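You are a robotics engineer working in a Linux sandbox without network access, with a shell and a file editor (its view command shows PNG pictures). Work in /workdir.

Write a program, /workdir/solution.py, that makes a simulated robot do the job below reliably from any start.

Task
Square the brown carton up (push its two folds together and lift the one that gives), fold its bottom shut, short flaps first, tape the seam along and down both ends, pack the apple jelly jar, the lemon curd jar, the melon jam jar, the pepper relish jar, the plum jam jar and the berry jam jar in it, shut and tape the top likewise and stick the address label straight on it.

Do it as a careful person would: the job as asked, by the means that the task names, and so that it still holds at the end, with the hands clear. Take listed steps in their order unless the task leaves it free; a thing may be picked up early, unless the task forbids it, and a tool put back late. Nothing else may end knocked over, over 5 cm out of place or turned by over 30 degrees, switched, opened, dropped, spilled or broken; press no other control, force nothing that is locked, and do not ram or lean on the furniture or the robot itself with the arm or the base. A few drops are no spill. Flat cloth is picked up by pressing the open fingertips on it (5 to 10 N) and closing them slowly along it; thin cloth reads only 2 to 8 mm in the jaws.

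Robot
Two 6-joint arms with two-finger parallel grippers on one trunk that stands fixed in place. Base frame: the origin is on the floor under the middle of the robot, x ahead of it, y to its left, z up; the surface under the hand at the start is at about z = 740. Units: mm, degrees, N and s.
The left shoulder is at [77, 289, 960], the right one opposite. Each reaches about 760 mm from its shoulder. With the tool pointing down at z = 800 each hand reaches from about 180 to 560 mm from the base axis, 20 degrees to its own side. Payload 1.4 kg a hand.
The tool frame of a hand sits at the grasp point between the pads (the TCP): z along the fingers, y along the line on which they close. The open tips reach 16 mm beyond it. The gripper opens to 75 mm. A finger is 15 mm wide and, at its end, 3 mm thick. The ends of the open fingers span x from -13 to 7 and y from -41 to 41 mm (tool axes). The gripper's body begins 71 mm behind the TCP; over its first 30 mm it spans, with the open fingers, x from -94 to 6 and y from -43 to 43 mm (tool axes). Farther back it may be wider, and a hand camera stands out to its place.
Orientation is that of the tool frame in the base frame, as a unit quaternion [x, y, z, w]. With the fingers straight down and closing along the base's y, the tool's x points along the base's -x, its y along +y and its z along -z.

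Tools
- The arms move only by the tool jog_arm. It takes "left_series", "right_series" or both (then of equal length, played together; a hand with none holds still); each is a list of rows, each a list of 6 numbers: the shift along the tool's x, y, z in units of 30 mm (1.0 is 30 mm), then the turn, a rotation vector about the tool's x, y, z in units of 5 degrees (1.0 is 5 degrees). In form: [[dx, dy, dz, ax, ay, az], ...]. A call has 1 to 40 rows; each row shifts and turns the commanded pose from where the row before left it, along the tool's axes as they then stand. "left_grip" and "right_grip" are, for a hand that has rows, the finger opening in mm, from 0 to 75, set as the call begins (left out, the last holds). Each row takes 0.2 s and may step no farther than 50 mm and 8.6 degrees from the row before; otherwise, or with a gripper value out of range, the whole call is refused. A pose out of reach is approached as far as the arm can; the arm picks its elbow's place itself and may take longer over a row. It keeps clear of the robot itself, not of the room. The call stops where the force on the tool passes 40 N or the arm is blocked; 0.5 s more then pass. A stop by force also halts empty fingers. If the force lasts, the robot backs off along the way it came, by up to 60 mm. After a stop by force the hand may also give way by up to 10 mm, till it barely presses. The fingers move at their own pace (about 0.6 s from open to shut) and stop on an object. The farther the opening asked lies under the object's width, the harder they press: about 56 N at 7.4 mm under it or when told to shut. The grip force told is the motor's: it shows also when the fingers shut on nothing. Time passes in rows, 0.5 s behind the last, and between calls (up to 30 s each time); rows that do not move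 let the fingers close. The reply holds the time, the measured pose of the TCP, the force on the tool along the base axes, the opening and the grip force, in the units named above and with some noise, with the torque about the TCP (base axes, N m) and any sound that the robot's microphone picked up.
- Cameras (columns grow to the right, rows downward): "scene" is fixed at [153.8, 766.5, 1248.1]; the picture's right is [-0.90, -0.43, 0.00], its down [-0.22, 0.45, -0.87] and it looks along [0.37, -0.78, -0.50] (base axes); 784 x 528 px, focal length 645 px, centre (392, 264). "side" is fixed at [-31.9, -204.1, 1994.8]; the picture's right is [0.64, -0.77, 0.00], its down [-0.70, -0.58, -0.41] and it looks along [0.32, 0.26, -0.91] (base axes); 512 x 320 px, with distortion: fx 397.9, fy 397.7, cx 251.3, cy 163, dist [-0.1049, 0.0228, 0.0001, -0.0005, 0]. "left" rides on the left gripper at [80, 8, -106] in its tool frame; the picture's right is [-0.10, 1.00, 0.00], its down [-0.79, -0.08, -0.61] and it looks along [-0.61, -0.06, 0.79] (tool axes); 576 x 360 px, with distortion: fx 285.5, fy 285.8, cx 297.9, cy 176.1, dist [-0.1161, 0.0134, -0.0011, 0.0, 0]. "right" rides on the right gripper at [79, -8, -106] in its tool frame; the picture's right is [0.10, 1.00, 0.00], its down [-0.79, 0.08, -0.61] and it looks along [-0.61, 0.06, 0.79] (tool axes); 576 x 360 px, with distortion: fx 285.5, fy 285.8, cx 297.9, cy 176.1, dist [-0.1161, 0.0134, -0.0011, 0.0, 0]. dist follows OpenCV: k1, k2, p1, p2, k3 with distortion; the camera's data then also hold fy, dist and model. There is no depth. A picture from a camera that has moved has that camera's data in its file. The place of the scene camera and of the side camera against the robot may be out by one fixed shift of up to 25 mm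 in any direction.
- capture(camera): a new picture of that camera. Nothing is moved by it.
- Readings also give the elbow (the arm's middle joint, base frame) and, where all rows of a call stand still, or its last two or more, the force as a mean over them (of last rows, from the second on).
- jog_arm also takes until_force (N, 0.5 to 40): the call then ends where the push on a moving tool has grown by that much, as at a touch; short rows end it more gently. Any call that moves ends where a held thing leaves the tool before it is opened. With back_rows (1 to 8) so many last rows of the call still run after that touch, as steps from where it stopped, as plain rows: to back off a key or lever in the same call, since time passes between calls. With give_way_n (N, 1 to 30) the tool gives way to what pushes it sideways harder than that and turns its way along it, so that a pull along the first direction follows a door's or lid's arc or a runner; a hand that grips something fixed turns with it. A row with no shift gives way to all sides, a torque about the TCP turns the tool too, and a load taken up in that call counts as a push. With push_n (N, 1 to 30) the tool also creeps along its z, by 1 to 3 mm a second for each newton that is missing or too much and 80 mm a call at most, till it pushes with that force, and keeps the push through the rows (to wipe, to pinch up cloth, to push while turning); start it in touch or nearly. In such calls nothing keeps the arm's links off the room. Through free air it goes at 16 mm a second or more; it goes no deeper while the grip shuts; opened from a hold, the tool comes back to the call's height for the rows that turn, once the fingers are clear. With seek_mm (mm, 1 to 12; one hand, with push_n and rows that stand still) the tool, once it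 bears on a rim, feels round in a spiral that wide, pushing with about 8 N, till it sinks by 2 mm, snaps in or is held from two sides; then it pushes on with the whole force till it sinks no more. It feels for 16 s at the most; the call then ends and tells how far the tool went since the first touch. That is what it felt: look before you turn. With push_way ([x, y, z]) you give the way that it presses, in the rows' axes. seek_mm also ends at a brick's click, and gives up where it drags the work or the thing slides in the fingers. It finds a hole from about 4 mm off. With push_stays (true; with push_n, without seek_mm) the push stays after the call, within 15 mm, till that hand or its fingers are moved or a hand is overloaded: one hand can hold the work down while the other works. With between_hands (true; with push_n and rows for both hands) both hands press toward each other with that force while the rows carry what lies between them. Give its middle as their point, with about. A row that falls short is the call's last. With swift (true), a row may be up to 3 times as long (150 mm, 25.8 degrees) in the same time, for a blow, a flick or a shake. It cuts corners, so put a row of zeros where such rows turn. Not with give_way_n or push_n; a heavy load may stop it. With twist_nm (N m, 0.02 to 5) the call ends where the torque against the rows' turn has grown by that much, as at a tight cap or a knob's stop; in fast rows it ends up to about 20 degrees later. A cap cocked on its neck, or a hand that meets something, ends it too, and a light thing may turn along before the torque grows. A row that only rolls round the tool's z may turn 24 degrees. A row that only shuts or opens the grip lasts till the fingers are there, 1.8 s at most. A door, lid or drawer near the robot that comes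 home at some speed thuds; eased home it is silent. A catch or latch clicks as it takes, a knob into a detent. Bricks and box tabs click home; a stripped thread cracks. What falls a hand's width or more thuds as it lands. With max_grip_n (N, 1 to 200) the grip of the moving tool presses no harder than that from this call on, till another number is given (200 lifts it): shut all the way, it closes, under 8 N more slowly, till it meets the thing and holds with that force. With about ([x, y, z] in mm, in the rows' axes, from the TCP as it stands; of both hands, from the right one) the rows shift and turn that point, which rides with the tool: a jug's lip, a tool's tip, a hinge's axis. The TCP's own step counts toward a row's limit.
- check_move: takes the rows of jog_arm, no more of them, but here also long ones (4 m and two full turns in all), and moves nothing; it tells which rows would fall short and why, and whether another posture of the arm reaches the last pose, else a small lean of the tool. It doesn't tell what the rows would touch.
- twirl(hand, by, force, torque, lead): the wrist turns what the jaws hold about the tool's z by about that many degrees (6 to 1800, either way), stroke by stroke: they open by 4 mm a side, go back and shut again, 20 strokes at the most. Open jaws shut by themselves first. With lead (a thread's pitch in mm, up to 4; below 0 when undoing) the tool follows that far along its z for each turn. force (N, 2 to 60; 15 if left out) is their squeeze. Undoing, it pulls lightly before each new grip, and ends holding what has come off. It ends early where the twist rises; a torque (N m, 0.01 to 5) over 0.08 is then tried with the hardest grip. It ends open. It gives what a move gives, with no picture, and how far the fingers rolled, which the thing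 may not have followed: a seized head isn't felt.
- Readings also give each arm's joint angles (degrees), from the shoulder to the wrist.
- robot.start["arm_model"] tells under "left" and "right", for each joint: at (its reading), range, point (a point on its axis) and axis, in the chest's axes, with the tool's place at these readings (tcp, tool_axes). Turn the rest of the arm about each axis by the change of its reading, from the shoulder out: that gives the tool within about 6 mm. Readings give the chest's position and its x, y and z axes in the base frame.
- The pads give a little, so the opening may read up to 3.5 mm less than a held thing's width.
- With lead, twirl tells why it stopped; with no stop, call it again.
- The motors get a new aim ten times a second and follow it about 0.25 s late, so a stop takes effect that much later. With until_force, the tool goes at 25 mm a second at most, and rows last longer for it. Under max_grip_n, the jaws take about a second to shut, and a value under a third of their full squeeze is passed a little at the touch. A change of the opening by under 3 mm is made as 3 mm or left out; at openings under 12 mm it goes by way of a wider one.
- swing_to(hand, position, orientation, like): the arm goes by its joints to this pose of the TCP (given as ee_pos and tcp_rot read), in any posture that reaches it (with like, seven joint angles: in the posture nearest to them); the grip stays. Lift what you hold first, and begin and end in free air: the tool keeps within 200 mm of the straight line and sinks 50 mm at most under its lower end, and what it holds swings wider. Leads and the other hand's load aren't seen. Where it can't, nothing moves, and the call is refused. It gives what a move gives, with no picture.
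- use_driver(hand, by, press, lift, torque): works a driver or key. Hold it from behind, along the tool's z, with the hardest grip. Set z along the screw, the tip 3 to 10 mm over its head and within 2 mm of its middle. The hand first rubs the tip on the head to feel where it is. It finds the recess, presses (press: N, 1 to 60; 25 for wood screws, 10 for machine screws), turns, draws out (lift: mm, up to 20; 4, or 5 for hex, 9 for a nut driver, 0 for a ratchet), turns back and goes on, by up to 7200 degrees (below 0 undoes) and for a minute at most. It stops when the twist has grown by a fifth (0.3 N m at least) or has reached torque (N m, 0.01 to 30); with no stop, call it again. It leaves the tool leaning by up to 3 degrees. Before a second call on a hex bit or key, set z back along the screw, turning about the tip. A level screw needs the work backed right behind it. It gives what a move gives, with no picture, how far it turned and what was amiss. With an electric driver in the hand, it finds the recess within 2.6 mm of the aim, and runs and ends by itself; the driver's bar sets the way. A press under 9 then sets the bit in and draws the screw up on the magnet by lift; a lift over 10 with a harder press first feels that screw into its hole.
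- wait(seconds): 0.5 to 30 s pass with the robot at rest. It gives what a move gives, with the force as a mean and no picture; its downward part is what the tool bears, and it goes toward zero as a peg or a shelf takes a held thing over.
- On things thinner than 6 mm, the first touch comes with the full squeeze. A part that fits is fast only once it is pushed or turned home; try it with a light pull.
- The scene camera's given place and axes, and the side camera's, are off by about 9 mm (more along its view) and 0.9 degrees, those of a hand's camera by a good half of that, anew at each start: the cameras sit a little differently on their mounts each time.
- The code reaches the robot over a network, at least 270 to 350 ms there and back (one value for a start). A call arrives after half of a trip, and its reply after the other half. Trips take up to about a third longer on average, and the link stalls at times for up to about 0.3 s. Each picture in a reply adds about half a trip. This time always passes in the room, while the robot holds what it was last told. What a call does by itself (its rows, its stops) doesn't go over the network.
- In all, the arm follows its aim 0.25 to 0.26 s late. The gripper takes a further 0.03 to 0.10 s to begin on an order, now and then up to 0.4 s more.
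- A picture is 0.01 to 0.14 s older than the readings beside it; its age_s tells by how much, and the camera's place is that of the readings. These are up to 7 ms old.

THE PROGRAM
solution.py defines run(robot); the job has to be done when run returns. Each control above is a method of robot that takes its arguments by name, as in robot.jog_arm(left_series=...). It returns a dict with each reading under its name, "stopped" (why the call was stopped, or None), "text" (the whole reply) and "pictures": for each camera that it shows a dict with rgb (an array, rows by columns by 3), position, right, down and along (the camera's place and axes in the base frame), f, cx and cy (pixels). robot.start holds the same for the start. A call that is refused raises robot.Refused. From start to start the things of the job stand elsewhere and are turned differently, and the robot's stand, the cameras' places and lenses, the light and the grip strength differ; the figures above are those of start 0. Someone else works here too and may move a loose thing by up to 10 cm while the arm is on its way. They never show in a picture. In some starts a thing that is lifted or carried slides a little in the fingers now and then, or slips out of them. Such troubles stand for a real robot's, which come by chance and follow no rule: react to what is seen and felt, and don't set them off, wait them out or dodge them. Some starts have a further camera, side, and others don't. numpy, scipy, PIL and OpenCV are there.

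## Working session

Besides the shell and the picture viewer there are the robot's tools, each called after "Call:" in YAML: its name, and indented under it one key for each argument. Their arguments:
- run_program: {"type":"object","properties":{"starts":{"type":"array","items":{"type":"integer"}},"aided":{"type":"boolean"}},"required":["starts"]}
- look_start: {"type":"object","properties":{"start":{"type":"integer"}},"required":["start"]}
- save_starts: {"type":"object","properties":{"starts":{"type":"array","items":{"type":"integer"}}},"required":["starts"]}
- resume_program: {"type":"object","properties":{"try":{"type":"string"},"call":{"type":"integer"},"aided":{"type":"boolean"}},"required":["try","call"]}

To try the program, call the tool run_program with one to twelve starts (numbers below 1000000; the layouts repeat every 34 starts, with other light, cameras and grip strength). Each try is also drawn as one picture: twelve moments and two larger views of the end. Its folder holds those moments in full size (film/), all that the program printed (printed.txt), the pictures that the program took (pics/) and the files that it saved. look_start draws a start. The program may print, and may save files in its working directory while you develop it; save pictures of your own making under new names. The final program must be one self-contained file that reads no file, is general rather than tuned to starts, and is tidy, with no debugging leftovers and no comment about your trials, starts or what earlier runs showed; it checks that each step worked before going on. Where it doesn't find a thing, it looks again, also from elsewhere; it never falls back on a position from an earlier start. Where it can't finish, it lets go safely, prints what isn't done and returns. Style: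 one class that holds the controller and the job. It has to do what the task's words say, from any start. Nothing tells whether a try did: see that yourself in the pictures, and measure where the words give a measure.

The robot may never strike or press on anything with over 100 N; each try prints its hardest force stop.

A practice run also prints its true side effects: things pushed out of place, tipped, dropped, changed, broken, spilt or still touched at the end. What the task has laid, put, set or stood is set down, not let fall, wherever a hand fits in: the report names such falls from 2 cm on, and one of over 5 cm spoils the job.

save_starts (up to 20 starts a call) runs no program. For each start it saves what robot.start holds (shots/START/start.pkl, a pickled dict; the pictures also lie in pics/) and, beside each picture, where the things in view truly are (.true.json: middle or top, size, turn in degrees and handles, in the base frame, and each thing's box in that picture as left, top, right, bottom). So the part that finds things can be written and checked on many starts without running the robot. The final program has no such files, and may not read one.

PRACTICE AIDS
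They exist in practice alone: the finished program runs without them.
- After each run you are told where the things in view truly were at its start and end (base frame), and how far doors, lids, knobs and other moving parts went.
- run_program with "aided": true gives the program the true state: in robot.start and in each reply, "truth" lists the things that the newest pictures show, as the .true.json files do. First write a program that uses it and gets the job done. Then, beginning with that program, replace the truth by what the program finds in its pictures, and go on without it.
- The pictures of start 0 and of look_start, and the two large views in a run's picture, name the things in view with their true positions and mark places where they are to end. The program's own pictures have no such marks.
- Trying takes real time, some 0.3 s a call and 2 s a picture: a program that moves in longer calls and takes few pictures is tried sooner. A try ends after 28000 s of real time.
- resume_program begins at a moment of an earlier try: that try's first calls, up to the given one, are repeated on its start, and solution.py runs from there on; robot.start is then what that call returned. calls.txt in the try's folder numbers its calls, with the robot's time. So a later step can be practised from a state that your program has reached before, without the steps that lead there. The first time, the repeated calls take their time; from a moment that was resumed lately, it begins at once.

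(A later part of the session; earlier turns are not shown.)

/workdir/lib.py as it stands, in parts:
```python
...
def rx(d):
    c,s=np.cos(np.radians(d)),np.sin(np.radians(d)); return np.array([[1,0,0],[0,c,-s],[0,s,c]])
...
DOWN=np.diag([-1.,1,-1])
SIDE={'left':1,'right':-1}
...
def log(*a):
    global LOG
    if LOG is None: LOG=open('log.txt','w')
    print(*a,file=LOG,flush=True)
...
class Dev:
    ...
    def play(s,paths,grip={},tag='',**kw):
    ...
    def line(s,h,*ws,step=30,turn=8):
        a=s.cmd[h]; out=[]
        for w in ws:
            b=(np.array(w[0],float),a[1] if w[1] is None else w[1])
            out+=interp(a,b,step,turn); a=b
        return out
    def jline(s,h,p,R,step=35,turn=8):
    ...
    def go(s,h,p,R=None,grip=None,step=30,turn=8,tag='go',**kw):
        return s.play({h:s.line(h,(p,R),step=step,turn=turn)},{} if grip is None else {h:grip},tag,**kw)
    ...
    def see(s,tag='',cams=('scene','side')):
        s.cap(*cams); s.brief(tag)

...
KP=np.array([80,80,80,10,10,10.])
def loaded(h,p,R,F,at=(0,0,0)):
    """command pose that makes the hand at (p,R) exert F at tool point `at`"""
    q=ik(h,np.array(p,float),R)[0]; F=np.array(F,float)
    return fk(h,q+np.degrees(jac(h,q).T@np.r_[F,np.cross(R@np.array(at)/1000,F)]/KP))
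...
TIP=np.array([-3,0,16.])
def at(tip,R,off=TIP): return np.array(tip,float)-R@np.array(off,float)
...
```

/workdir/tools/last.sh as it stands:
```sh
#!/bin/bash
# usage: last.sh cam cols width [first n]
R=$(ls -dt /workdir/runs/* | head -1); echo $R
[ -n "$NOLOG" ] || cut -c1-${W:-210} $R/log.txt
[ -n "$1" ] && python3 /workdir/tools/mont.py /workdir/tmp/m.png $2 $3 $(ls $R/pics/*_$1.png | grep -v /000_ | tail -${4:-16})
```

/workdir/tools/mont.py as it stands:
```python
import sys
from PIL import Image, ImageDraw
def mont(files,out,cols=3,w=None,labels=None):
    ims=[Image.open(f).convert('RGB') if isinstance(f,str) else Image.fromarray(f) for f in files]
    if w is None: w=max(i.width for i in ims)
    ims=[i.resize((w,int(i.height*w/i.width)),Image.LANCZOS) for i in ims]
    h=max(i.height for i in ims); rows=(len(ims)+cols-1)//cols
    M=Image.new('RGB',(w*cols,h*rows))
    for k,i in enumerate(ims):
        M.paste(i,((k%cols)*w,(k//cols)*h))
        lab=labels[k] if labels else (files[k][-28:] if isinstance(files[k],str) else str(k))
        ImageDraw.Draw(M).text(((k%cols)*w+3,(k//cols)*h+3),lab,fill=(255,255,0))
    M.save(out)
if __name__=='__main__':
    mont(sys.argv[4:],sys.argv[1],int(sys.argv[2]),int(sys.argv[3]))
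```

```bash
cd /workdir; W=150 tools/last.sh scene 4 450 8 | tail -40
```

```text
/workdir/runs/009_start0
 t=2.9 l tip=[383.4 351.6 828.5] Fm=[ 0.5 -1.  -3.8] F=[ 0.4 -0.4  1. ] op=0.0
 t=2.9 r tip=[392.5 -39.1 829.2] Fm=[-0.2  2.4 -3.1] F=[0.5 0.  1.4] op=0.0
 t=5.7 l tip=[385.5 352.9 739.3] Fm=[ 0.2 -1.4 -4.7] F=[1.2 1.3 4.3] op=0.0
 t=5.7 r tip=[388.7 -37.4 746.7] Fm=[ 0.1  3.2 -6.2] F=[-0.9  0.   6.5] op=0.0
 t=7.8 l tip=[384.2 343.8 740.1] Fm=[-0.  -6.4 -4.7] F=[3.3 7.9 3.6] op=0.0
 t=7.8 r tip=[380.3 -15.7 747.1] Fm=[-0.3  2.8 -0.4] F=[-3.  -4.2  0.1] op=0.0
  T push root=[381.0, 238.0, 742.0] yaw=-91.0 tilt=0 sz=[210.0, 101.0, 4.0] bw=178 in=[336.0, 239.0, 818.0] lbf=0 ltf=0 lw=2 rtf=-0 rw=2
 t=9.8 l tip=[383.9 342.4 740.2] Fm=[-0.  -9.4 -4.9] F=[ 3.3 11.2  3.8] op=0.0
 t=9.8 r tip=[380.1 -14.  747.8] Fm=[-0.4  6.  -1.2] F=[-3.8 -8.5  0.9] op=0.0
      8 0 [array([-0.2, -0.5,  0.2]), array([ 2.6, -0.7,  0.5])]
  T 8 root=[381.0, 238.0, 742.0] yaw=-91.0 tilt=0 sz=[210.0, 101.0, 4.0] bw=178 in=[336.0, 239.0, 818.0] lbf=0 ltf=0 lw=2 rtf=-0 rw=2
 t=12.8 l tip=[383.6 340.9 740.4] Fm=[ -0.1 -13.5  -5.1] F=[ 3.3 15.4  4. ] op=0.0
 t=12.8 r tip=[379.7 -13.  748.7] Fm=[-0.3 10.4 -1.9] F=[ -2.8 -12.8   0.9] op=0.0
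      12 0 [array([-0.3, -0.7,  0.2]), array([ 2.7, -0.4,  0.5])]
  T 12 root=[380.0, 238.0, 742.0] yaw=-91.0 tilt=0 sz=[210.0, 101.0, 4.0] bw=178 in=[336.0, 239.0, 818.0] lbf=0 ltf=0 lw=2 rtf=-0 rw=2
 t=15.9 l tip=[383.3 338.8 740.4] Fm=[  0.1 -19.3  -5.2] F=[ 2.1 20.3  2.4] op=0.0
 t=15.9 r tip=[379.6 -11.4 749.4] Fm=[-0.4 16.3 -1.8] F=[ -4.6 -19.2   0.5] op=0.0
      18 0 [array([-0.6, -0.6,  0.1]), array([ 2.9, -0.5,  0.5])]
  T 18 root=[380.0, 238.0, 742.0] yaw=-91.0 tilt=0 sz=[210.0, 101.0, 4.0] bw=178 in=[336.0, 238.0, 818.0] lbf=0 ltf=0 lw=2 rtf=-0 rw=2
 t=18.9 l tip=[383.2 336.4 740.8] Fm=[  0.2 -25.3  -5.2] F=[ 2.3 27.   2.4] op=0.0
 t=18.9 r tip=[378.7  -9.7 750.4] Fm=[-0.3 22.7 -2.5] F=[ -5.5 -25.7   0.3] op=0.0
      24 0 [array([-0.8, -0.6, -0. ]), array([ 3.1, -0.3,  0.6])]
  T 24 root=[380.0, 237.0, 742.0] yaw=-91.0 tilt=0 sz=[210.0, 101.0, 4.0] bw=178 in=[336.0, 238.0, 818.0] lbf=0 ltf=0 lw=2 rtf=-0 rw=2
 t=21.9 l tip=[383.  333.9 740.9] Fm=[  0.3 -31.3  -5.4] F=[ 0.8 32.8  2.1] op=0.0
 t=21.9 r tip=[379.   -8.1 751.3] Fm=[-0.4 29.1 -3.1] F=[ -6.3 -33.    1.4] op=0.0
      30 0 [array([-1.1, -0.6, -0.1]), array([ 3.3, -0.3,  0.6])]
  T 30 root=[380.0, 237.0, 742.0] yaw=-91.0 tilt=0 sz=[210.0, 101.0, 4.0] bw=178 in=[336.0, 238.0, 818.0] lbf=0 ltf=0 lw=2 rtf=-0 rw=2
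 t=24.3 l tip=[383.2 333.4 741.1] Fm=[  0.4 -31.7  -5.2] F=[ 0.7 34.   2. ] op=0.0
 t=24.3 r tip=[379.6  -7.8 754.1] Fm=[-0.3 29.1 -1.7] F=[ -4.5 -33.2   0.4] op=0.0
      30 8 [array([-1.1, -0.7, -0.2]), array([3. , 0. , 0.5])]
  T 30 root=[381.0, 237.0, 742.0] yaw=-91.0 tilt=0 sz=[210.0, 101.0, 4.0] bw=177 in=[336.0, 238.0, 818.0] lbf=0 ltf=0 lw=3 rtf=-0 rw=3
 t=26.5 l tip=[382.6 333.1 740.7] Fm=[  0.4 -31.7  -5. ] F=[ 1.  33.5  3. ] op=0.0
 t=26.5 r tip=[379.   -7.8 755.2] Fm=[-0.7 27.9  0.1] F=[ -3.  -31.2  -1.3] op=0.0
      30 16 [array([-1.1, -0.6, -0.1]), array([3. , 0. , 0.5])]
  T 30 root=[380.0, 237.0, 742.0] yaw=-91.0 tilt=0 sz=[210.0, 101.0, 4.0] bw=177 in=[336.0, 238.0, 818.0] lbf=0 ltf=0 lw=3 rtf=-0 rw=3
 t=29.2 l tip=[383.3 334.5 740.8] Fm=[  0.2 -26.9  -5.2] F=[ 1.7 29.1  2.8] op=0.0
 t=29.2 r tip=[378.9  -9.3 762.5] Fm=[-0.7 22.4  1.3] F=[ -1.5 -25.2  -1.9] op=0.0
      25 30 [array([-0.8, -0.8, -0.1]), array([2.4, 0.6, 0.1])]
  T 25 root=[380.0, 236.0, 742.0] yaw=-91.0 tilt=0 sz=[210.0, 101.0, 4.0] bw=173 in=[336.0, 237.0, 818.0] lbf=0 ltf=0 lw=7 rtf=-0 rw=7
```

View /workdir/tmp/m.png

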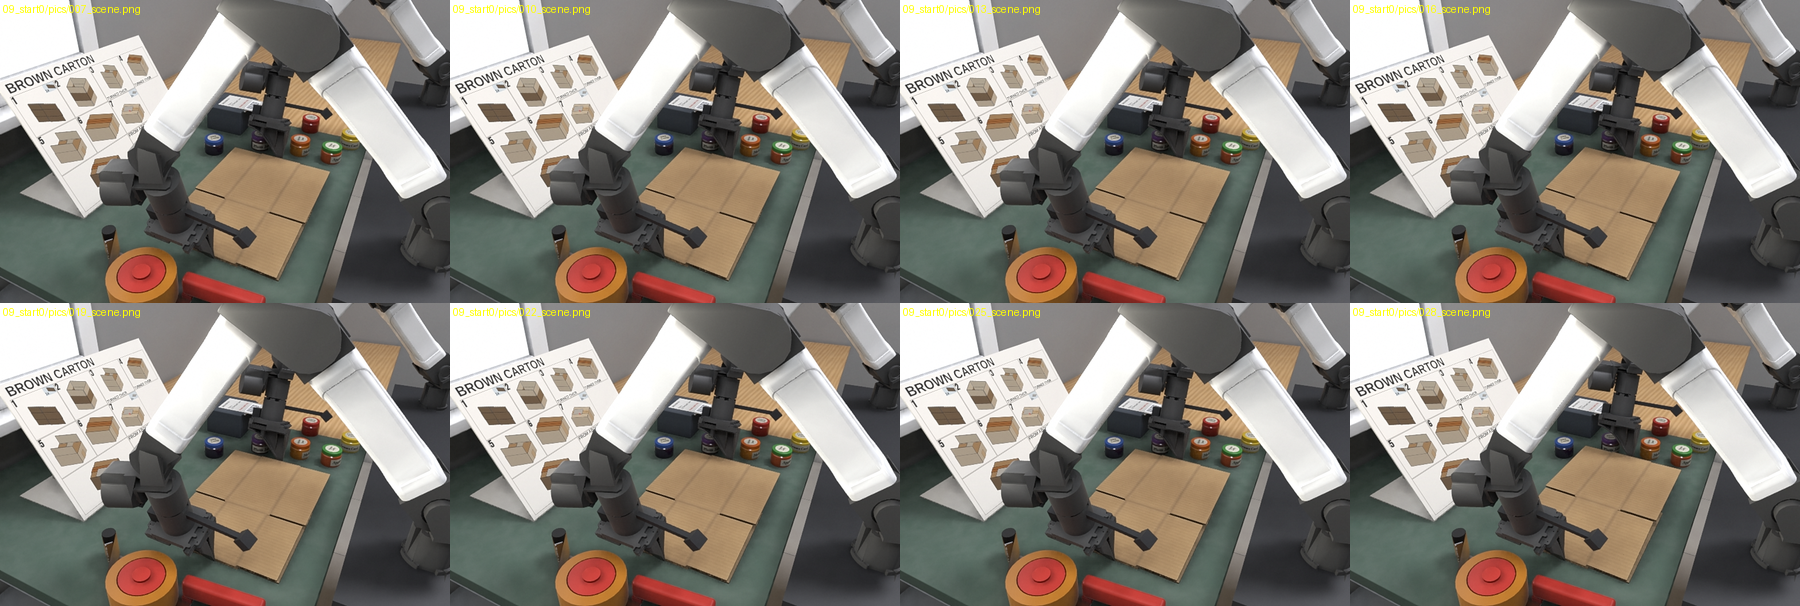

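```bash
cd /workdir
cat > solution.py <<'E'
import sys; sys.path.insert(0,'/workdir')
from lib import *
def run(robot):
    d=Dev(robot)
    R={'left':rx(-18)@DOWN,'right':rx(18)@DOWN}
    y={'left':350,'right':-37}
    d.play({h:d.jline(h,at([385,y[h],820],R[h]),R[h]) for h in SIDE},{'left':0,'right':0})
    d.play({h:d.line(h,(at([382,y[h],730],R[h]),R[h]),step=10) for h in SIDE})
    z={h:d.tip(h)[2] for h in SIDE}
    d.both({h:loaded(h,at([380,y[h]-SIDE[h]*12,z[h]-2],R[h]),R[h],[0,-SIDE[h]*5,-1],TIP) for h in SIDE})
    y={h:d.tip(h)[1] for h in SIDE}
    for F,th in ((12,0),(25,0),(25,12),(18,20),(10,35),(7,50),(5,70),(5,90)):
        t=np.radians(th)
        d.both({'left':loaded('left',at([380,y['left']-0.35*F,z['left']-2],R['left']),R['left'],[0,-F,-3],TIP),
                'right':loaded('right',at([380,y['right']+0.35*F+150*(1-np.cos(t)),z['right']-2+148*np.sin(t)],R['right']),R['right'],[0,F,0],TIP)},step=6,turn=2)
        if th: d.see(th)
    d.go('right',d.cmd['right'][0]+[0,-100,0]); d.see('rel')
    robot.wait(seconds=10); d.see('rel10')
    d.go('right',d.cmd['right'][0]+[0,-40,60]); d.go('left',d.cmd['left'][0]+[0,20,150]);d.see('rel')
E
```

```text
(no output)
```

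Call:
run_program:
  starts: [0]
  aided: true

```text
start 0: the program ran to its end; ended at 54 s after 33 calls; force stops 0; side effects: none; picture: runs/010_start0/film.png
truly, at the start (base frame, mm): brown carton middle [380.0, 230.0, 742.0], turned -90.0 degrees; apple jelly jar middle [265.0, -85.0, 761.0], turned -99.0 degrees; brown carton inside top [335.0, 230.0, 818.0], turned -90.0 degrees; lemon curd jar middle [234.0, -181.0, 761.0], turned -174.0 degrees; melon jam jar middle [347.0, -85.0, 761.0], turned -81.0 degrees; pepper relish jar middle [356.0, -225.0, 761.0], turned -9.0 degrees; plum jam jar middle [450.0, -66.0, 761.0], turned -143.0 degrees; berry jam jar middle [552.0, 11.0, 761.0], turned 52.0 degrees; address label middle [550.0, -160.0, 815.0], turned -90.0 degrees; brown carton back bottom flap middle [291.0, 80.0, 751.0], turned to 0.0 degrees (shut 90.0, open 0.0); brown carton back wall middle [380.0, 80.0, 751.0], turned to 178.0 degrees (shut 90.0, open 0.0); brown carton right bottom flap middle [295.0, 50.0, 744.0], turned to -0.0 degrees (shut 90.0, open 0.0); brown carton right wall middle [380.0, 50.0, 744.0], turned to 2.0 degrees (shut 90.0, open 0.0); brown carton front bottom flap middle [291.0, 230.0, 742.0], turned to 0.0 degrees (shut 90.0, open 0.0); brown carton back top flap middle [469.0, 80.0, 751.0], turned to 0.0 degrees (shut 90.0, open 0.0); brown carton left bottom flap middle [295.0, 260.0, 748.0], turned to 0.0 degrees (shut 90.0, open 0.0)
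truly, at the end (base frame, mm): brown carton middle [369.0, 215.0, 742.0], turned -93.0 degrees; apple jelly jar middle [265.0, -85.0, 761.0], turned -99.0 degrees; brown carton inside top [324.0, 217.0, 818.0], turned -93.0 degrees; lemon curd jar middle [234.0, -181.0, 761.0], turned -174.0 degrees; melon jam jar middle [347.0, -85.0, 761.0], turned -81.0 degrees; pepper relish jar middle [356.0, -225.0, 761.0], turned -9.0 degrees; plum jam jar middle [453.0, -64.0, 761.0], turned -145.0 degrees; berry jam jar middle [552.0, 11.0, 761.0], turned 52.0 degrees; address label middle [550.0, -160.0, 815.0], turned -90.0 degrees; brown carton left wall middle [372.0, 271.0, 801.0], turned to 48.1 degrees (shut 90.0, open 0.0); brown carton left bottom flap middle [287.0, 276.0, 801.0], turned to 0.0 degrees (shut 90.0, open 0.0); brown carton back wall middle [363.0, 115.0, 857.0], turned to 131.9 degrees (shut 90.0, open 0.0); brown carton left top flap middle [457.0, 265.0, 800.0], turned to 1.3 degrees (shut 90.0, open 0.0); brown carton back top flap middle [452.0, 110.0, 857.0], turned to 0.0 degrees (shut 90.0, open 0.0); brown carton right wall middle [360.0, 58.0, 798.0], turned to 48.1 degrees (shut 90.0, open 0.0); brown carton back bottom flap middle [274.0, 120.0, 857.0], turned to -0.0 degrees (shut 90.0, open 0.0)
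truly, parts that move: brown carton back bottom flap turns from 90 (shut) to 0 (open) degrees: 0 at the start, 0 to 0 on the way, -0 at the end; brown carton back wall turns from 90 (shut) to 0 (open) degrees: 178 at the start, 75.2 to 178 on the way, 131.9 at the end; brown carton right bottom flap turns from 90 (shut) to 0 (open) degrees: -0 at the start, -0 to -0 on the way, -0 at the end; brown carton right wall turns from 90 (shut) to 0 (open) degrees: 2 at the start, 2 to 104.8 on the way, 48.1 at the end; brown carton front bottom flap turns from 90 (shut) to 0 (open) degrees: 0 at the start, 0 to 0.8 on the way, 0.8 at the end; brown carton back top flap turns from 90 (shut) to 0 (open) degrees: 0 at the start, 0 to 0 on the way, 0 at the end; brown carton left bottom flap turns from 90 (shut) to 0 (open) degrees: 0 at the start, 0 to 0 on the way, 0 at the end; brown carton left wall turns from 90 (shut) to 0 (open) degrees: 2 at the start, 2 to 104.8 on the way, 48.1 at the end
```

```bash
cd /workdir; W=150 tools/last.sh scene 4 450 8 | tail -32
```

```text
 t=5.7 r tip=[389.1 -37.  746. ] Fm=[ 0.1  3.  -5.7] F=[-0.9 -0.2  7.3] op=0.0
 t=7.8 l tip=[384.  343.6 740.1] Fm=[-0.1 -6.4 -4.5] F=[3.3 7.8 3.6] op=0.0
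 t=7.8 r tip=[381.1 -15.9 746.5] Fm=[-0.4  2.9 -0.4] F=[-3.4 -4.5 -0.2] op=0.0
 t=10.7 l tip=[383.3 341.6 739.9] Fm=[ -0.  -12.6  -5.5] F=[ 1.9 13.2  5.2] op=0.0
 t=10.7 r tip=[381.7 -12.1 748.7] Fm=[-0.5 12.7 -3.4] F=[ -5.5 -16.4   1.3] op=0.0
 t=14.3 l tip=[383.1 337.4 740.4] Fm=[  0.1 -25.9  -6.2] F=[ 1.2 27.3  4.7] op=0.0
 t=14.3 r tip=[381.6  -7.7 751.2] Fm=[-0.5 26.  -4.5] F=[ -6.2 -29.7   1.3] op=0.0
 t=16.2 l tip=[383.  337.3 740.4] Fm=[  0.1 -25.8  -6.2] F=[ 1.8 26.9  4.3] op=0.0
 t=16.2 r tip=[381.9  -7.2 760.2] Fm=[-0.9 24.  -0.1] F=[ -0.7 -27.5  -2. ] op=0.0
  T 12 root=[381.0, 238.0, 742.0] yaw=-91.0 tilt=0 sz=[210.0, 101.0, 4.0] bw=173 in=[336.0, 239.0, 818.0] lbf=0 ltf=0 lw=7 rtf=-0 rw=7
 t=19.4 l tip=[383.1 339.4 740.3] Fm=[ -0.1 -18.7  -5.7] F=[ 0.7 19.6  3.4] op=0.0
 t=19.4 r tip=[381.8  -4.7 784.5] Fm=[-0.7 17.7 -1.5] F=[  0.2 -20.1  -0.2] op=0.0
  T 20 root=[381.0, 238.0, 742.0] yaw=-91.0 tilt=0 sz=[210.0, 101.0, 4.0] bw=164 in=[336.0, 239.0, 818.0] lbf=0 ltf=0 lw=16 rtf=-0 rw=16
 t=23.0 l tip=[383.4 342.4 740. ] Fm=[ -0.3 -10.7  -5.2] F=[-0.2 10.6  5.4] op=0.0
 t=23.0 r tip=[382.3  12.2 829.2] Fm=[-0.6 10.5 -3.2] F=[ -0.4 -12.5   2.8] op=0.0
  T 35 root=[381.0, 237.0, 742.0] yaw=-91.0 tilt=0 sz=[210.0, 101.0, 4.0] bw=144 in=[336.0, 238.0, 819.0] lbf=0 ltf=0 lw=36 rtf=-0 rw=36
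 t=25.9 l tip=[383.6 343.3 739.9] Fm=[-0.3 -7.6 -4.9] F=[-0.3  6.5  5.5] op=0.0
 t=25.9 r tip=[383.7  58.6 874.9] Fm=[-0.6  4.6 -1.7] F=[-4.1 -6.2  1.3] op=0.0
  T 50 root=[381.0, 236.0, 742.0] yaw=-91.0 tilt=0 sz=[210.0, 101.0, 4.0] bw=118 in=[336.0, 236.0, 819.0] lbf=0 ltf=0 lw=62 rtf=-0 rw=62
 t=29.3 l tip=[383.7 343.8 739.8] Fm=[-0.3 -5.5 -4.6] F=[-1.   4.   4.2] op=0.0
 t=29.3 r tip=[382.9 105.2 901.2] Fm=[-0.6  2.1 -2.8] F=[-5.4 -6.6 -0.2] op=0.0
  T 70 root=[381.0, 235.0, 746.0] yaw=-91.0 tilt=2 sz=[210.0, 101.0, 4.0] bw=102 in=[335.0, 238.0, 822.0] lbf=0 ltf=0 lw=78 rtf=-0 rw=78
UNREACH right [374.7 157.1 917.2] [47.6 69.4 14.2 77.5 74.6 49. ] -4.7971981535256845
 t=33.1 l tip=[383.8 343.3 739.8] Fm=[-0.3 -5.3 -4.9] F=[-0.1  5.1  3.4] op=0.0
 t=33.1 r tip=[380.4 139.7 905.2] Fm=[-1.7  3.1 -3.1] F=[-2.5 -6.9  0.3] op=0.0
  T 90 root=[374.0, 200.0, 752.0] yaw=-94.0 tilt=3 sz=[210.0, 101.0, 4.0] bw=75 in=[329.0, 207.0, 828.0] lbf=0 ltf=3 lw=105 rtf=-0 rw=105
go t=35.9 r tip=[374.   58.1 889.9] Fm=[ 0.7 -0.1  2.8] F=[ 3.9  2.6 -1.4] op=0.0
  T rel root=[369.0, 215.0, 742.0] yaw=-93.0 tilt=0 sz=[210.0, 101.0, 4.0] btf=0 bw=132 in=[324.0, 217.0, 818.0] lbf=0 ltf=1 lw=48 rtf=-0 rw=48
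  T rel10 root=[369.0, 215.0, 742.0] yaw=-93.0 tilt=0 sz=[210.0, 101.0, 4.0] btf=0 bw=132 in=[324.0, 217.0, 818.0] lbf=0 ltf=1 lw=48 rtf=-0 rw=48
go t=50.5 r tip=[380.7  25.2 946.9] Fm=[-0.9 -2.8  5. ] F=[-0.2 -0.8 -1.2] op=0.0
go t=52.5 l tip=[374.7 340.  874.2] Fm=[-0.2  1.5  6.2] F=[-0.2 -0.5  0.1] op=0.0
  T rel root=[369.0, 215.0, 742.0] yaw=-93.0 tilt=0 sz=[210.0, 101.0, 4.0] bbf=-0 btf=0 bw=132 in=[324.0, 217.0, 818.0] lbf=0 ltf=1 lw=48 rw=48
```

View /workdir/tmp/m.png

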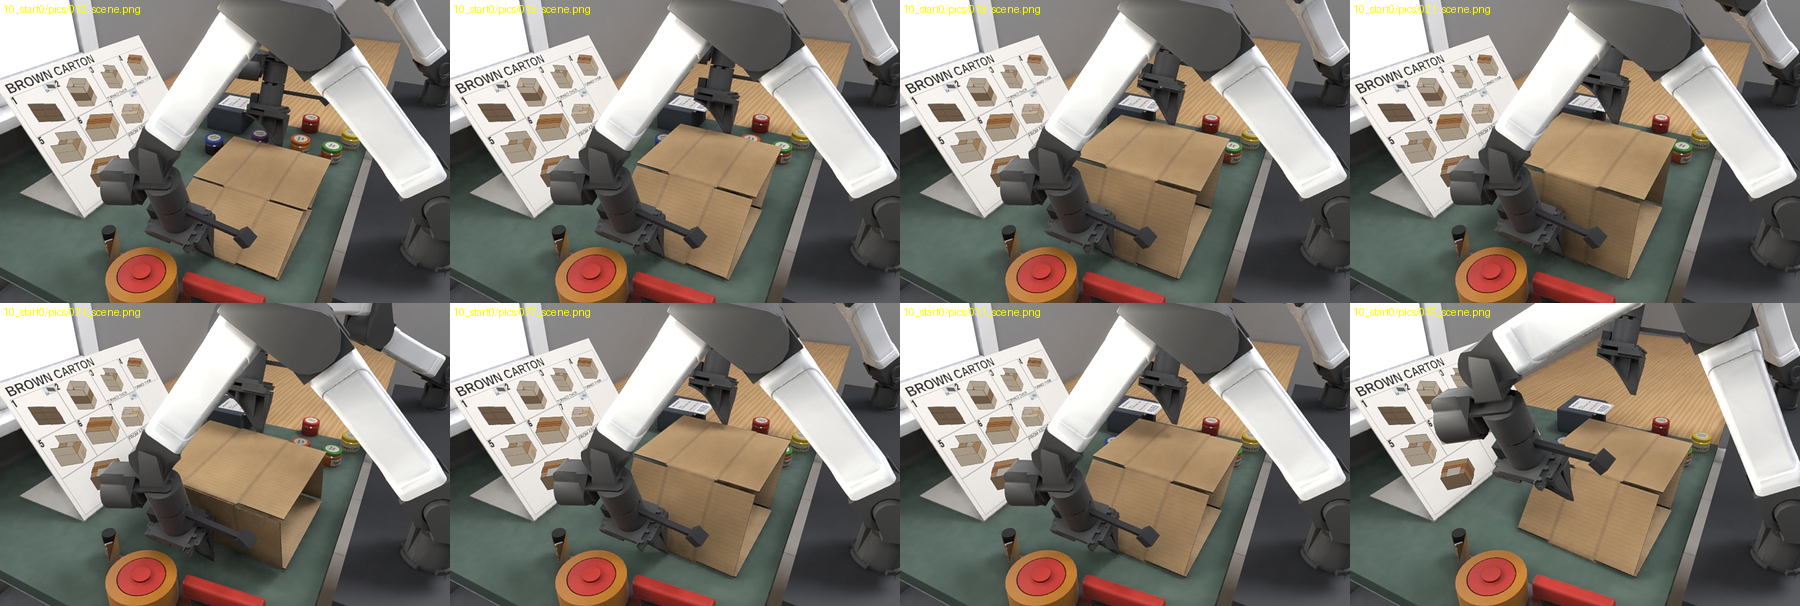

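```bash
cd /workdir
cat > vis.py <<'E'
import numpy as np, cv2
from scipy.spatial.transform import Rotation as Rot
from scipy import ndimage as ndi
from scipy.optimize import least_squares
class Cam:
    def __init__(s,pic):
        s.rgb=np.asarray(pic['rgb']); s.p=np.array(pic['position'],float)
        s.R=Rot.from_matrix(np.column_stack([pic['right'],pic['down'],pic['along']])).as_matrix()
        s.f=np.array([pic['f'],pic.get('fy',pic['f'])]); s.c=np.array([pic['cx'],pic['cy']],float)
        s.k=np.array(pic.get('dist',np.zeros(5)),float)
    def moved(s,x):
        import copy; c=copy.copy(s); c.p=s.p+x[:3]; c.R=Rot.from_rotvec(np.radians(x[3:6])).as_matrix()@s.R; return c
    def proj(s,P):
        X=(np.asarray(P,float)-s.p)@s.R; z=np.maximum(X[...,2],1e-3); x=X[...,0]/z; y=X[...,1]/z
        r=np.minimum(x*x+y*y,3.0); k=s.k; g=1+k[0]*r+k[1]*r*r+k[4]*r**3
        return np.stack([x*g+2*k[2]*x*y+k[3]*(r+2*x*x),y*g+k[2]*(r+2*y*y)+2*k[3]*x*y],-1)*s.f+s.c
    def ray(s,uv):
        uv=np.asarray(uv,float); K=np.array([[s.f[0],0,s.c[0]],[0,s.f[1],s.c[1]],[0,0,1]])
        n=cv2.undistortPointsIter(uv.reshape(-1,1,2),K,s.k,None,None,(3,30,1e-6)).reshape(uv.shape)
        return np.concatenate([n,np.ones(n.shape[:-1]+(1,))],-1)@s.R.T
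    def onplane(s,uv,z):
        d=s.ray(uv); return s.p+d*((z-s.p[2])/d[...,2])[...,None]
    def ortho(s,x0,x1,y0,y1,z,res=1.):
        X,Y=np.meshgrid(np.arange(x1,x0,-res),np.arange(y1,y0,-res),indexing='ij')
        uv=s.proj(np.stack([X,Y,np.full_like(X,z,dtype=float)],-1)).astype(np.float32)
        return cv2.remap(s.rgb,uv[...,0],uv[...,1],cv2.INTER_CUBIC)
E
cat > tools/cal1.py <<'E'
import sys; sys.path.insert(0,'/workdir')
from lib import *; from vis import *
from mont import mont
np.set_printoptions(precision=2)
JARS=np.array([[265,-85],[234,-181],[347,-85],[356,-225],[450,-66],[552,11]],float)
def model(g):
    a,b,c,e,w,m=g  # long flap end, short flap end, long corner, short corner, slot half width, slot centre
    def P(u,v): return [380+v,155-u,752.3 if u>-30 else 751.5-(-30-u)*0.033]
    S=[]
    for s in (1,-1):
        S+=[(P(175-5,s*a),P(-22,s*a),s),(P(-40,s*b),P(-172,s*b),s),(P(c,s*60),P(c,s*118),-s*-1*-1),(P(-e,s*60),P(-e,s*115),s)]
    pts=[];tan=[]
    for p,q,s in S:
        p=np.array(p);q=np.array(q); n=int(np.linalg.norm(q-p)//8) if 0 else (20 if abs(p[1]-q[1])>1 else 8)
        for t in np.linspace(0,1,n):
            x=p+(q-p)*t; o=np.array([np.sign(x[0]-380),0,0]) if abs(p[1]-q[1])>1 else np.array([0,np.sign(x[1]-155),0])
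            pts.append(x); tan.append(o)
    return np.array(pts),np.array(tan,float)
def chroma(rgb):
    f=cv2.GaussianBlur(rgb.astype(np.float32),(0,0),0.7); return f
def edges(c,P,N,rad):
    f=chroma(c.rgb); uv=c.proj(P); T=np.cross(N,[0,0,1]); t=c.proj(P+T)-uv; n=np.c_[t[:,1],-t[:,0]]; n/=np.linalg.norm(n,axis=1)[:,None]
    n*=np.sign(((c.proj(P+N)-uv)*n).sum(1))[:,None]
    s=np.arange(-rad-4,rad+4.01,0.5); X=(uv[:,None]+s[None,:,None]*n[:,None]).astype(np.float32)
    v=cv2.remap(f,X[...,0],X[...,1],cv2.INTER_LINEAR,borderValue=(np.nan,)*3)
    card=(v[...,0]-v[...,1])/(v.sum(-1)+20); g=v[...,0]
    d=(g[:,6:-10]-g[:,10:-6])*(card[:,:-16]>0.04)*(card[:,16:]<0.02)*((v[...,1]-v[...,0])[:,16:]>0)
    d=np.nan_to_num(d); k=d.argmax(1); i=np.arange(len(P)); k=np.clip(k,1,d.shape[1]-2)
    a,b,cc=d[i,k-1],d[i,k],d[i,k+1]; sub=np.clip(0.5*(a-cc)/np.minimum(a-2*b+cc,-1e-6),-.5,.5)
    return uv+(s[8:-8][k]+sub*.5)[:,None]*n,n,b>15
def lids(c):
    f=c.rgb.astype(np.float32); mx=f.max(2); mn=f.min(2); out=[]
    m=((mn/(mx+1)>0.62)&(mx>110)).astype(np.uint8); m=ndi.binary_fill_holes(m); L,n=ndi.label(m)
    for k,sl in enumerate(ndi.find_objects(L)):
        mm=(L==k+1).astype(np.uint8); A=mm.sum()
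        if A<60 or A>5000: continue
        ct=max(cv2.findContours(mm,cv2.RETR_EXTERNAL,cv2.CHAIN_APPROX_NONE)[0],key=len)[:,0].astype(float)
        W=c.onplane(ct,783)[:,:2]; (x,y),(a,b),an=cv2.fitEllipse(W.astype(np.float32)); r=np.linalg.norm(W-[x,y],axis=1)
        if 11<r.mean()<21 and r.std()<0.11*r.mean(): out.append(c.proj([x,y,783]))
    return np.array(out).reshape(-1,2)
G=np.array([126,122,177,177,3,-30.])
def solve(c0):
    x=np.zeros(6); P,N=model(G); D=lids(c0)
    for rad in (30,30,20,12,6,4,3):
        c=c0.moved(x); e,n,ok=edges(c,P,N,rad); J=np.c_[JARS,np.full(6,783.)]
        pr=[(k,D[np.linalg.norm(D-u,axis=1).argmin()]) for k,u in enumerate(c.proj(J)) if len(D) and np.linalg.norm(D-u,axis=1).min()<rad+4]
        def res(x):
            c=c0.moved(x); r=((c.proj(P[ok])-e[ok])*n[ok]).sum(1)
            return np.r_[r,np.ravel([c.proj(J[k])-u for k,u in pr])*1.5,x[:3]/30,x[3:]/10]
        o=least_squares(res,x,loss='cauchy',f_scale=max(rad/6,.6)); x=o.x
    return x,np.median(abs(o.fun[:ok.sum()])),ok.sum(),pr,(e[ok],n[ok],ok)
if __name__=='__main__':
  out=[]
  for s in (0,34,68):
    L=pickle.load(open(f'runs/005_start{s}/cal.pkl','rb')); ims=[]
    for e in L:
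        c0=Cam(e['pic']); x,r,n,pr,ed=solve(c0); c=c0.moved(x)
        out.append(dict(s=s,h=e['h'],r=e['r'],cmd=e['cmd'],pic={k:(v if k!='rgb' else 0) for k,v in e['pic'].items()},x=x,pr=pr,ed=ed))
        if s==0: print(s,e['h'],x,round(r,2),n,len(pr))
        im=c.rgb.copy()
        for u in c.proj(np.r_[model(G)[0],np.c_[JARS,np.full(6,783.)]]): cv2.circle(im,tuple(np.clip(u,-99,999).round().astype(int)),1,(255,0,255),-1)
        ims.append(im)
    if s==0: mont(ims[::3],'tmp/m.png',4,480)
  pickle.dump(out,open('tmp/cal.pkl','wb'))
E
python3 tools/cal1.py
```

```text
0 left [ 6.83  4.89  2.11  0.29  1.53 -1.33] 0.16 61 1
0 left [ 7.42 13.82  2.82  0.81  1.76 -2.33] 0.35 94 1
0 left [16.62  4.53  7.46  1.42  3.21 -0.95] 0.14 79 1
0 left [18.82 19.64  2.18 -0.59  2.17 -2.54] 0.2 84 3
0 left [ 4.21 12.23  3.36  1.72  0.88 -1.27] 0.12 77 4
0 left [ 5.76 13.75  3.73  1.61  0.85 -1.25] 0.09 74 1
0 left [ 5.73 13.51  3.68  1.66  0.83 -1.25] 0.09 72 3
0 left [ 5.46  7.46  3.47  0.32  1.14 -1.32] 0.16 81 4
0 left [11.21 11.75  1.04 -0.32  2.09 -2.11] 0.14 79 2
0 left [ 0.77  9.21  4.41  1.29  0.88 -1.05] 0.08 54 4
0 left [ 1.81  7.2   5.42  1.18  0.79 -1.31] 0.13 58 4
0 left [18.71 20.41 -3.39 -0.31  1.52 -3.5 ] 0.41 83 0
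0 left [ 3.39 10.33  5.47  1.02  1.49 -1.24] 0.09 64 3
0 left [ 1.91  8.72  5.19  1.16  0.9  -1.07] 0.08 55 5
0 right [-5.33  8.19 -0.36 -1.53 -0.66  0.65] 0.36 82 2
0 right [ 3.    2.57 -4.34 -0.7  -1.39  2.31] 0.17 65 1
0 right [ 6.3  -5.96 -5.09 -0.07 -0.71  2.46] 0.11 94 1
0 right [ 2.11 -3.38 -6.32 -0.66 -1.76  2.21] 0.21 96 0
0 right [ 7.34 -5.71 -2.81 -0.52 -0.55  2.33] 0.15 65 1
0 right [ 6.81 -0.61  0.46 -1.36 -1.07  2.02] 0.24 92 1
0 right [ 8.08 -6.35 -3.64 -0.19 -0.68  2.46] 0.15 83 1
0 right [ 3.83  3.43  0.81 -1.22 -0.28  1.09] 0.33 83 1
0 right [-6.54  1.4  -6.79 -0.71 -1.05  2.25] 0.11 73 3
0 right [ 8.35  0.14  2.29 -1.52 -0.83  2.1 ] 0.24 87 0
0 right [ 7.03 -6.77 -9.13  0.02 -0.96  2.77] 0.18 78 1
0 right [ 9.15  7.26 18.6  -1.6   2.51  0.65] 0.27 83 2
0 right [-3.02  3.79  1.15 -1.02 -0.33  0.87] 0.44 94 2
0 right [ 4.17 -3.08 -3.88 -0.44  0.03  2.24] 0.11 69 2
```

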